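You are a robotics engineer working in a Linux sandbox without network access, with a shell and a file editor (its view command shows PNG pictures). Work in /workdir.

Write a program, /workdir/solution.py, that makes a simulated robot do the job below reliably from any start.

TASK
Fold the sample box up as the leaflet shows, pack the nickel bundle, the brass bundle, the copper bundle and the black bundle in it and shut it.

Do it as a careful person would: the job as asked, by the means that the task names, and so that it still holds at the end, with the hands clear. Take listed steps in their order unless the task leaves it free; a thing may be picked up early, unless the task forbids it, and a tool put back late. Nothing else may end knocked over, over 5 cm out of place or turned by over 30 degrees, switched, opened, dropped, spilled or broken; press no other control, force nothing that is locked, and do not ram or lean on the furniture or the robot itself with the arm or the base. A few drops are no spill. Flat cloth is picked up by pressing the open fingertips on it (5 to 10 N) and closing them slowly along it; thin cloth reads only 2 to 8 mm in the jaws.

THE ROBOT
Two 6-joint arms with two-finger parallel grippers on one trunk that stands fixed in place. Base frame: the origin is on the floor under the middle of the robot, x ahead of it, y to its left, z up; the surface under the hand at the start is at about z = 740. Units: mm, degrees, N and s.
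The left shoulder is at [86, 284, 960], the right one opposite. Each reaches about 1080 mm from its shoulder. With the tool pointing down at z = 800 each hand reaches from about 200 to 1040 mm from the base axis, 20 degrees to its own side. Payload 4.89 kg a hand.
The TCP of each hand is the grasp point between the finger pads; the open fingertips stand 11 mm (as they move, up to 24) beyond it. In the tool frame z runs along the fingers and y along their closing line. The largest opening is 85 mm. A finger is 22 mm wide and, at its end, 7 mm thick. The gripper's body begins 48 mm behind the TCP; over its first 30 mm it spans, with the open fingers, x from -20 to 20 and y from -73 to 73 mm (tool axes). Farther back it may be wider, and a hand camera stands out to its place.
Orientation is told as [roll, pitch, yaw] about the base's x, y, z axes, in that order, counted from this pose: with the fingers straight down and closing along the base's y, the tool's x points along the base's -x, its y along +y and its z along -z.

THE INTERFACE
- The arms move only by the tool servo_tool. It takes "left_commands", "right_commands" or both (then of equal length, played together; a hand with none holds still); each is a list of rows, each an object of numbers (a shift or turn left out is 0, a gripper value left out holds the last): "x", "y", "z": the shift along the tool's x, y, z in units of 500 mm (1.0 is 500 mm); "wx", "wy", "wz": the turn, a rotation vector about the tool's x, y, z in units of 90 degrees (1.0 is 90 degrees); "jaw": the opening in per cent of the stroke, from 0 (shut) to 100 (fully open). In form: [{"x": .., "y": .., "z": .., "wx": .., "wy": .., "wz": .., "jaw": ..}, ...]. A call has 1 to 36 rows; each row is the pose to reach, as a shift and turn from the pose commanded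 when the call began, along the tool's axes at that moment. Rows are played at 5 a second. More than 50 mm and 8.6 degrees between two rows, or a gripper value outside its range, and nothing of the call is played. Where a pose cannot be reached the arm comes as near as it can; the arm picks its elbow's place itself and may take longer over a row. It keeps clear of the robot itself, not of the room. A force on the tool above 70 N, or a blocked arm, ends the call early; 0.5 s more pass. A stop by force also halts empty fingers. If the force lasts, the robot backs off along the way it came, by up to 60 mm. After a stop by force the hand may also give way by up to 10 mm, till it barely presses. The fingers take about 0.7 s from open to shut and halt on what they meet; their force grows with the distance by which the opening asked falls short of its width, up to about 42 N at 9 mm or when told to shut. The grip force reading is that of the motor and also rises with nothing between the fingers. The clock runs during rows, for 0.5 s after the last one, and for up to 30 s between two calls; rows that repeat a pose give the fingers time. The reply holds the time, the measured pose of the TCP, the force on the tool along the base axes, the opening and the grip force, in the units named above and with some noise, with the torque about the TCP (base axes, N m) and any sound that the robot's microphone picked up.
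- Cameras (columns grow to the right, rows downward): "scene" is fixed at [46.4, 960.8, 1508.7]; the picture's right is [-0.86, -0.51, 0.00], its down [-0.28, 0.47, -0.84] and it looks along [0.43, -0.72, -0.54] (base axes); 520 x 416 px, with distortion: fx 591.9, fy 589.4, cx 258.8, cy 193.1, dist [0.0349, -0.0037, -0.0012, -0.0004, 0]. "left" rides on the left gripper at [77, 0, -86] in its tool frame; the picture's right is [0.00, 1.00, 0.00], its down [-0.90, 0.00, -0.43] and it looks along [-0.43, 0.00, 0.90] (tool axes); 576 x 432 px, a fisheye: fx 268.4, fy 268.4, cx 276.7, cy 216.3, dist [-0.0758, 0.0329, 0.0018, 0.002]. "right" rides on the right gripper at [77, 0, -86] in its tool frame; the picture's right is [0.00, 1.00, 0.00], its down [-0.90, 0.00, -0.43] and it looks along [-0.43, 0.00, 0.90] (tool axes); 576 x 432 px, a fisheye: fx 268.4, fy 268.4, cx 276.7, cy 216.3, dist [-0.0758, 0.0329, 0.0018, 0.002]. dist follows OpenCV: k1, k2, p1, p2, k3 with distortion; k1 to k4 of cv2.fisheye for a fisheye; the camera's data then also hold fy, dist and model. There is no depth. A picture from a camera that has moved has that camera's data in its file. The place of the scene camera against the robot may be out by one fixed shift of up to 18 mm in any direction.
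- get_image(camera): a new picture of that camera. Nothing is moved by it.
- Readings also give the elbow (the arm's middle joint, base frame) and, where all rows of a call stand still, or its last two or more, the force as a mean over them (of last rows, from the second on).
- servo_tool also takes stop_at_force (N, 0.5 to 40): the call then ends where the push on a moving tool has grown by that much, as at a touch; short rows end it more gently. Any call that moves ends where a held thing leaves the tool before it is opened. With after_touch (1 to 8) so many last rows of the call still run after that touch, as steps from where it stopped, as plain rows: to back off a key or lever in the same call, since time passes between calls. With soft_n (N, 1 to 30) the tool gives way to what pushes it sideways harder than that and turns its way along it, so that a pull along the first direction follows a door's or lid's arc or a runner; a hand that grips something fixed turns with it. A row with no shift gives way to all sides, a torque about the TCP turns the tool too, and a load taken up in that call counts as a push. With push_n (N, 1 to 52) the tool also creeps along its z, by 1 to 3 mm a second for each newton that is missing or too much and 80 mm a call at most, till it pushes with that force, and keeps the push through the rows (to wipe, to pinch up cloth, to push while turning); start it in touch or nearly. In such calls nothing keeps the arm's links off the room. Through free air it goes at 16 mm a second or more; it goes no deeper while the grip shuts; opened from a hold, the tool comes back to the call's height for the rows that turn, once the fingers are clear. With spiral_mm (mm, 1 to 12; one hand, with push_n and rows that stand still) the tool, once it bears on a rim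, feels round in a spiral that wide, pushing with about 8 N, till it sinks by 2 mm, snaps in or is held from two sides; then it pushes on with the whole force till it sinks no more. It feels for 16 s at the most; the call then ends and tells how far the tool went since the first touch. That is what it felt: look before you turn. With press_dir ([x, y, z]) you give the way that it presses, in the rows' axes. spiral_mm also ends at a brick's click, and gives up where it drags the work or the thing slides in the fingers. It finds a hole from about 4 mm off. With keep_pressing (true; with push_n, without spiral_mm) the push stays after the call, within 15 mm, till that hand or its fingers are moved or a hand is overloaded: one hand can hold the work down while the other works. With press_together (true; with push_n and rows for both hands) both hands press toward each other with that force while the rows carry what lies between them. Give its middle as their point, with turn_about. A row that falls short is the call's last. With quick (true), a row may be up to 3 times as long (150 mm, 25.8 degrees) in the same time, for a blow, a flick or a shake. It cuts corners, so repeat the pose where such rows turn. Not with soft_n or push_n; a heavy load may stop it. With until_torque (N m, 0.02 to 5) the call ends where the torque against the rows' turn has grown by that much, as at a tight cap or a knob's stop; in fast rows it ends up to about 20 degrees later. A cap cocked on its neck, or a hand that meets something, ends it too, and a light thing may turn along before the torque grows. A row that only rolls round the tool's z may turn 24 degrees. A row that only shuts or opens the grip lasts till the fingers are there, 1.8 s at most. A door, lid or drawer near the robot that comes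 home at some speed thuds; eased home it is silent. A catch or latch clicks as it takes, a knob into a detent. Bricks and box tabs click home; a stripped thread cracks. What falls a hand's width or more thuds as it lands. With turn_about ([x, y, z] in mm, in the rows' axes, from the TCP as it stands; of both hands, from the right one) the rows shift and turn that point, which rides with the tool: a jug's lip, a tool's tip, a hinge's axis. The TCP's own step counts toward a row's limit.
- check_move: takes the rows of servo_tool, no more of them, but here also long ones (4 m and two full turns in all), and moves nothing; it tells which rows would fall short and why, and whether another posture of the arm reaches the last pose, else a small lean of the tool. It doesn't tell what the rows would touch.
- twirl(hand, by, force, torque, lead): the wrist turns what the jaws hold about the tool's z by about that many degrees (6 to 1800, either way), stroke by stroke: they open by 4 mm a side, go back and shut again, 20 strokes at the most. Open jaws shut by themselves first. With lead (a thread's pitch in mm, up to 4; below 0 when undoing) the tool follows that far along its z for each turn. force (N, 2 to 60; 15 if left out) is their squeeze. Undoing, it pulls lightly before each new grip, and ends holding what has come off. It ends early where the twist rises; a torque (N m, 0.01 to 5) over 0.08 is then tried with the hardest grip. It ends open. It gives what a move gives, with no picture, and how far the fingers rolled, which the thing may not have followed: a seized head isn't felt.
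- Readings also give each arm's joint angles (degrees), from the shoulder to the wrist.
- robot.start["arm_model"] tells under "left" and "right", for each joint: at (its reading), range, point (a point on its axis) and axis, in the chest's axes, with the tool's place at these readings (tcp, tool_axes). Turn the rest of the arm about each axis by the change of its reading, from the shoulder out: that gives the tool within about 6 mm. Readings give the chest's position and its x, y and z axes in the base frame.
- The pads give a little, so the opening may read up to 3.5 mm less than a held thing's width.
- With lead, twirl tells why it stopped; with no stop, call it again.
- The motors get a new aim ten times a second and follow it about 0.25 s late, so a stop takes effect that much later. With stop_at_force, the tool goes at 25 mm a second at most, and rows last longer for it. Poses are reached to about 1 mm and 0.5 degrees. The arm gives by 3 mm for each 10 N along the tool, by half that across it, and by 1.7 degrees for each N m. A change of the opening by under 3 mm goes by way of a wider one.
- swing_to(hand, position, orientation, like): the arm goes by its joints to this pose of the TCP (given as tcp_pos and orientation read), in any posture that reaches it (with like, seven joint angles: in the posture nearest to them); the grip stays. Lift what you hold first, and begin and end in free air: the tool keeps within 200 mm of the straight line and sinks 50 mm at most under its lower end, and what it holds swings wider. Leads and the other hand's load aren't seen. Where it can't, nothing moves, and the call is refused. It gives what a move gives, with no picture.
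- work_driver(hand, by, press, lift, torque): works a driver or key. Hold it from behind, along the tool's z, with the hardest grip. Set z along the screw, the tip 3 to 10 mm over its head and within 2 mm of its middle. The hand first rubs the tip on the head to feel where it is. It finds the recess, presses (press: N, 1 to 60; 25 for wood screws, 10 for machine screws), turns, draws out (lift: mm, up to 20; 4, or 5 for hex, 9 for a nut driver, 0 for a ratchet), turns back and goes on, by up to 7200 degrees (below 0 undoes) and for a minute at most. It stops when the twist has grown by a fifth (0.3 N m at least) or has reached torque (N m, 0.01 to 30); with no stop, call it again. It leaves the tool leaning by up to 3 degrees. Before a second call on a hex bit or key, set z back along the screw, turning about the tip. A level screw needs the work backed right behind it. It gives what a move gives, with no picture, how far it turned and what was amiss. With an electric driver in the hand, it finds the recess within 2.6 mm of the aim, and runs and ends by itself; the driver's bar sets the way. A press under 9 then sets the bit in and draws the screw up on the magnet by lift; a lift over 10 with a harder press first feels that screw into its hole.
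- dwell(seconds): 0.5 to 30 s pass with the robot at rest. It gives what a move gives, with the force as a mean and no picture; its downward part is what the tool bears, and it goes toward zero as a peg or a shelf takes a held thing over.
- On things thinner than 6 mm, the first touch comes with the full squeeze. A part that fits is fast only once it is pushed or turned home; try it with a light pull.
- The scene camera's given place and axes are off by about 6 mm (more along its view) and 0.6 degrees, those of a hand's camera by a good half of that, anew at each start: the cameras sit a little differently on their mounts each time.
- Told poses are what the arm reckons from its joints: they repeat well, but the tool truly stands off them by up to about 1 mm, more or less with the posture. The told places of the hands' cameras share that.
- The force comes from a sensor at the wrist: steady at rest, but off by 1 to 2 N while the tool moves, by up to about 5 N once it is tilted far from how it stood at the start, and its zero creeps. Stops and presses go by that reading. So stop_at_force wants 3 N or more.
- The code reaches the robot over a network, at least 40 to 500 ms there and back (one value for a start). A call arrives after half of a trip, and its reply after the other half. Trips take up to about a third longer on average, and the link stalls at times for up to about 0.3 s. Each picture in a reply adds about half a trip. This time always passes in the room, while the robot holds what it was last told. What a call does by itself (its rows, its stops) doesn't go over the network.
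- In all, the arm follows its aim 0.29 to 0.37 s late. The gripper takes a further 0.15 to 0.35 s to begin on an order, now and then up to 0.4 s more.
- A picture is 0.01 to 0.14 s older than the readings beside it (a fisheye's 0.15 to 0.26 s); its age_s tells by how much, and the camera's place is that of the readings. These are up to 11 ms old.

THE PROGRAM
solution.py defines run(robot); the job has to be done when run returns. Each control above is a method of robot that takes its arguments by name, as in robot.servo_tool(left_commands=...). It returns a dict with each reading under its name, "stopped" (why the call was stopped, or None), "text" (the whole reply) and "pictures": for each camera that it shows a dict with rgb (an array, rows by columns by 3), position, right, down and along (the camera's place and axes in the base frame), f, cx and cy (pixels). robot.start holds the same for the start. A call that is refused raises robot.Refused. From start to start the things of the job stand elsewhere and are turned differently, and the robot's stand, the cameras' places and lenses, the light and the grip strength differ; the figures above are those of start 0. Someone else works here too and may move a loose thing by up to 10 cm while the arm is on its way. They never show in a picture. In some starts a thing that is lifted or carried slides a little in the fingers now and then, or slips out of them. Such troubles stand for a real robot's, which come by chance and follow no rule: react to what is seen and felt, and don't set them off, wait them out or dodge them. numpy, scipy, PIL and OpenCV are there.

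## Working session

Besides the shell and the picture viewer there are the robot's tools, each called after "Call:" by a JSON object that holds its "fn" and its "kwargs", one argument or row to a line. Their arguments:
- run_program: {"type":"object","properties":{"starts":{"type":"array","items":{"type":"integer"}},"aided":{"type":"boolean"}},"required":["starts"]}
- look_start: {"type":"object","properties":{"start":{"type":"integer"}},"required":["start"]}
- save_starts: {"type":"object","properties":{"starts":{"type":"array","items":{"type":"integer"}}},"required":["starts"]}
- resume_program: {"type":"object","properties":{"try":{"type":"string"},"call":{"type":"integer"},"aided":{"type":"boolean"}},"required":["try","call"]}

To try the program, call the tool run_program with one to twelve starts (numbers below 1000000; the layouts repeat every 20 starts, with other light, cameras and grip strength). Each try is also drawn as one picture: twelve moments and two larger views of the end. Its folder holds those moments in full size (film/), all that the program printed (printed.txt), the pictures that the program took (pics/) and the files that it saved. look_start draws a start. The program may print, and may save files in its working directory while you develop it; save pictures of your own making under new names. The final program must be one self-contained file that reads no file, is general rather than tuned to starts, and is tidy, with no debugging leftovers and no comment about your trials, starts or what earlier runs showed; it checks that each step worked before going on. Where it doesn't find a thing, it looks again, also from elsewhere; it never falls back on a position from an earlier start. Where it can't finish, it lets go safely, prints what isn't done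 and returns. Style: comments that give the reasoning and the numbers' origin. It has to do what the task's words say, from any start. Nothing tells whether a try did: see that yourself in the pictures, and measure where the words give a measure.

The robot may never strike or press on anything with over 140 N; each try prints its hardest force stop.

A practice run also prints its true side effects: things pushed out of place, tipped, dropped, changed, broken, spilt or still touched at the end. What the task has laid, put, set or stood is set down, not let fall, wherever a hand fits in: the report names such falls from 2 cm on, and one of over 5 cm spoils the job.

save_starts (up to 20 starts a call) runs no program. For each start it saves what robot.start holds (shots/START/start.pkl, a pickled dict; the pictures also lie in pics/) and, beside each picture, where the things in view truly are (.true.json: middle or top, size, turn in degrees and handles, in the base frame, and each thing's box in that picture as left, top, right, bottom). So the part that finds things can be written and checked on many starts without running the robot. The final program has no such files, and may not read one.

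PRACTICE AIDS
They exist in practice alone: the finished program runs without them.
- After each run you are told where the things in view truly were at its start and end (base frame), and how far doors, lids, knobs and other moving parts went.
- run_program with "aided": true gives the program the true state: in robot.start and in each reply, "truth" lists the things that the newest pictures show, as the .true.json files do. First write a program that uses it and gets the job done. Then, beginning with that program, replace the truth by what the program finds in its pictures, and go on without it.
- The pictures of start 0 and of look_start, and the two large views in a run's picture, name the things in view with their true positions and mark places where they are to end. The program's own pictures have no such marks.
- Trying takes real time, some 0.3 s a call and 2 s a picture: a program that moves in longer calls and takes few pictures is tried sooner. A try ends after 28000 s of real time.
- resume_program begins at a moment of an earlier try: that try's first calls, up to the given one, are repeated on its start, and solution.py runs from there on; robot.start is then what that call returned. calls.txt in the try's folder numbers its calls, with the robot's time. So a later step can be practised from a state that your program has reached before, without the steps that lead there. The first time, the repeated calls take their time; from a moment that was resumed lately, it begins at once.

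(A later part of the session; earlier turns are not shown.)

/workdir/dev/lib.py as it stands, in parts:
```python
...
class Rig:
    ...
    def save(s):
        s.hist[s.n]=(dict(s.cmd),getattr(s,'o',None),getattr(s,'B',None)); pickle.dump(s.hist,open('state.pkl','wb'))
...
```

View /workdir/pics/t.png

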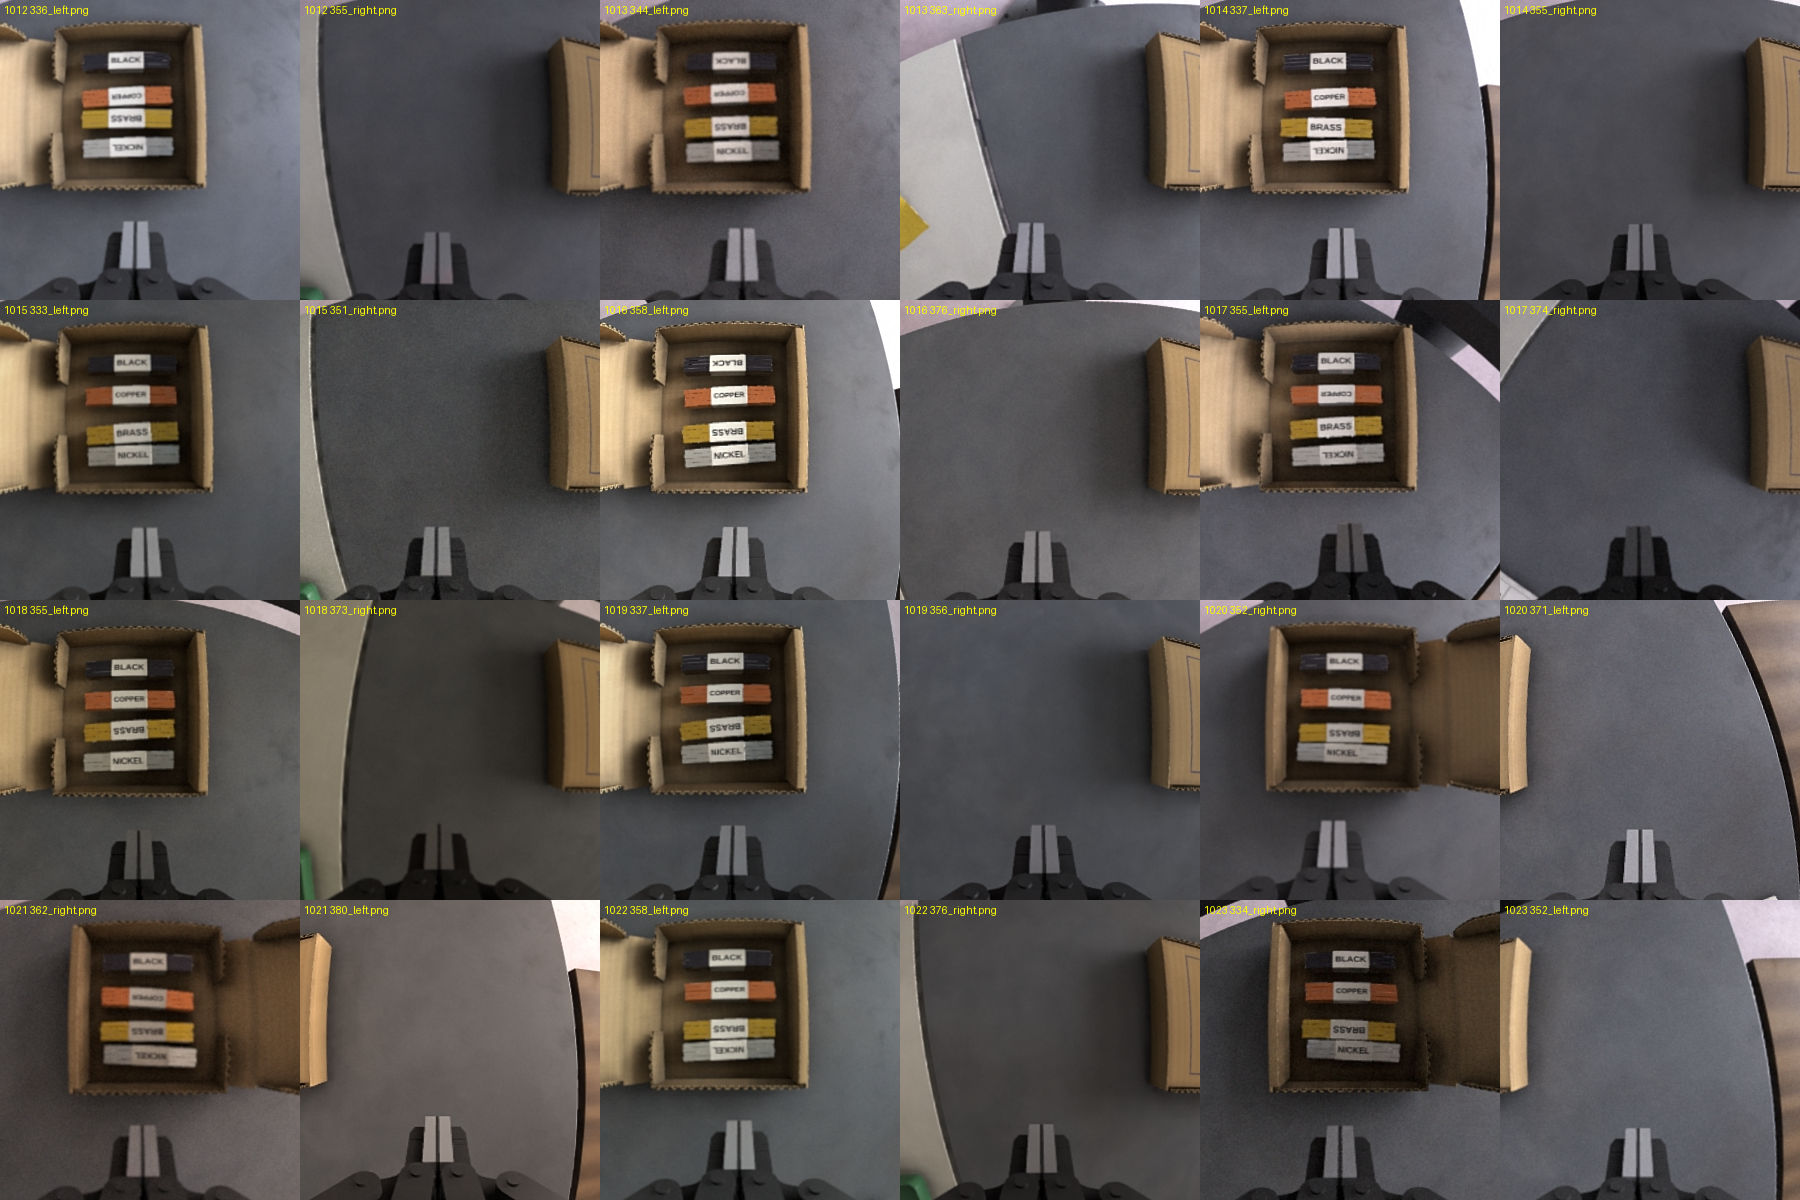

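View /workdir/pics/ends054.png

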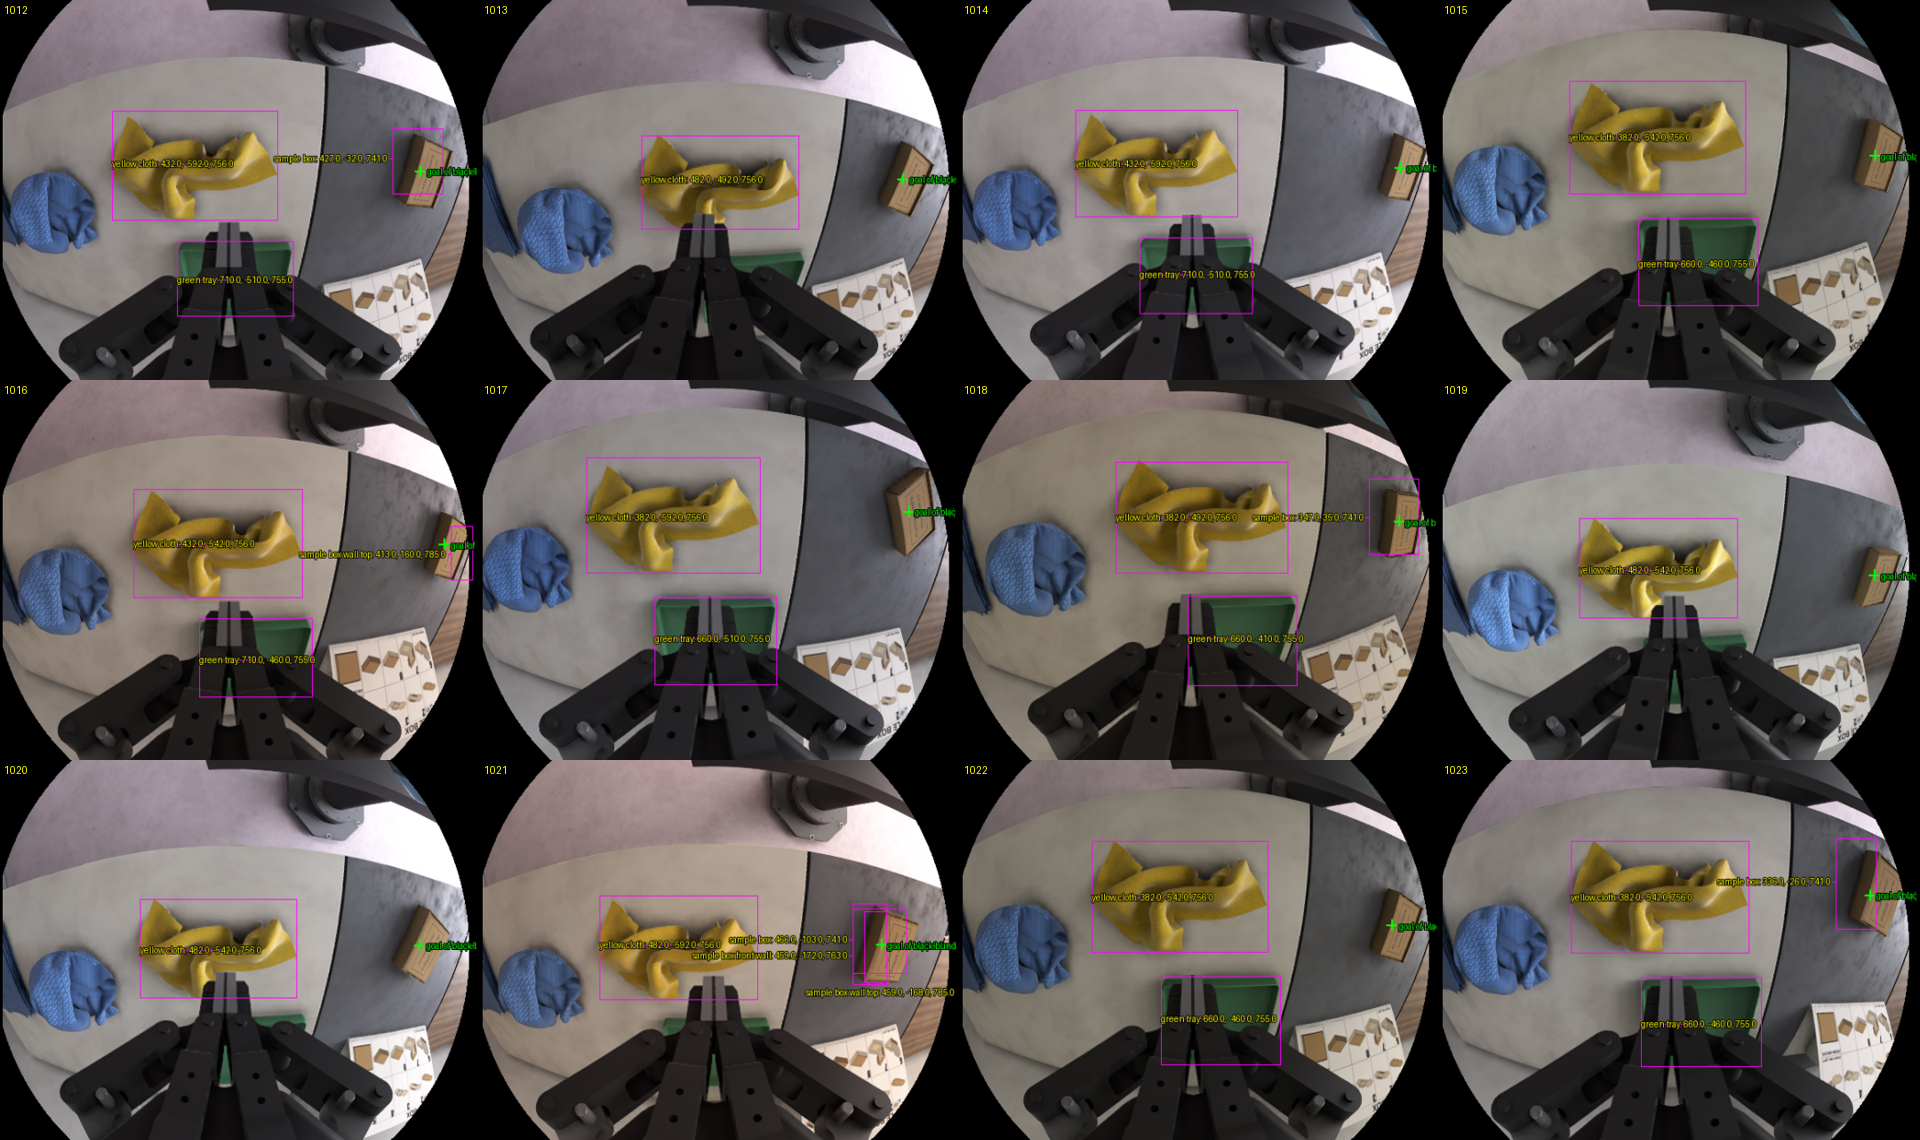

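```bash
cd /workdir && python3 - <<'E'
import glob
from PIL import Image, ImageDraw
W=Image.new('RGB',(4*420,560))
for i,s in enumerate([1012,1016,1018,1014]):
    f=sorted(glob.glob('/workdir/runs/054_start%d/pics/*.png'%s))[-1]
    im=Image.open(f).convert('RGB').crop((360,20,540,260)).resize((420,560),Image.LANCZOS)
    ImageDraw.Draw(im).text((4,4),str(s),fill=(255,255,0))
    W.paste(im,(i*420,0))
W.save('/workdir/pics/lids054.png')
E
grep -nE "open\(|pickle|truth|imwrite|\.save\(|np\.load" solution.py | head; python3 -m py_compile solution.py && echo ok
```

```text
ok
```

View /workdir/pics/lids054.png

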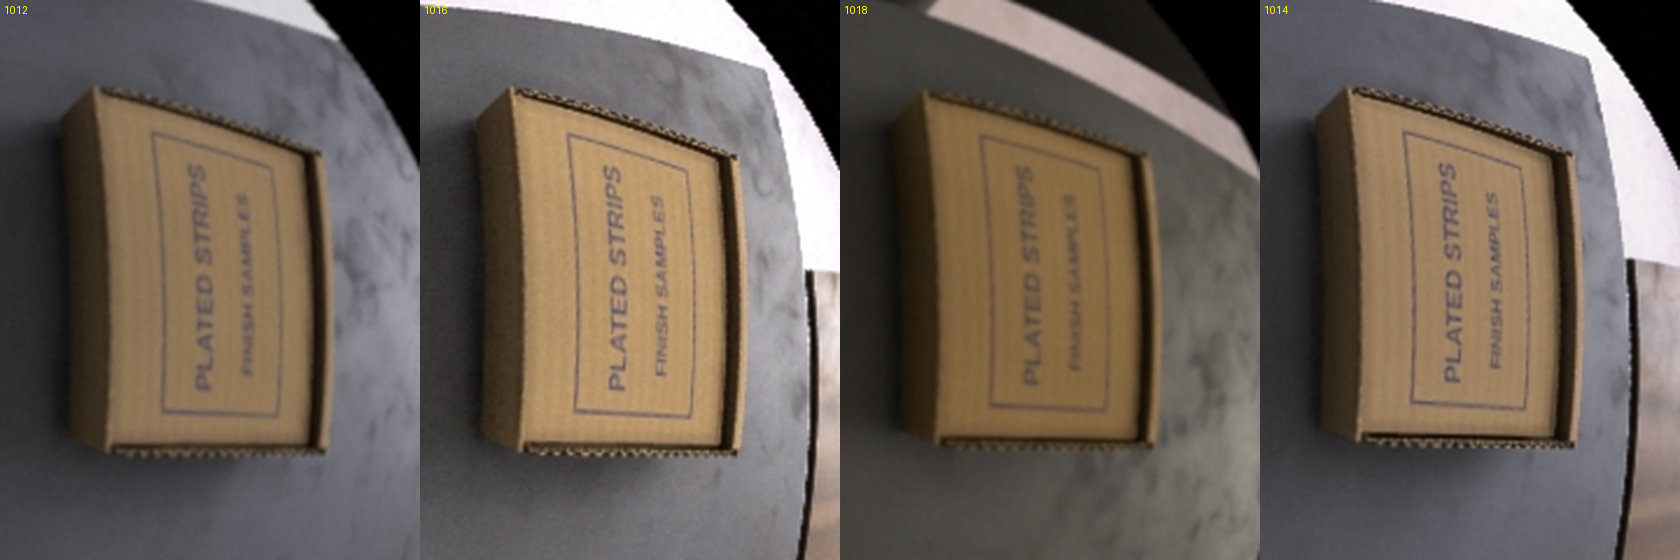

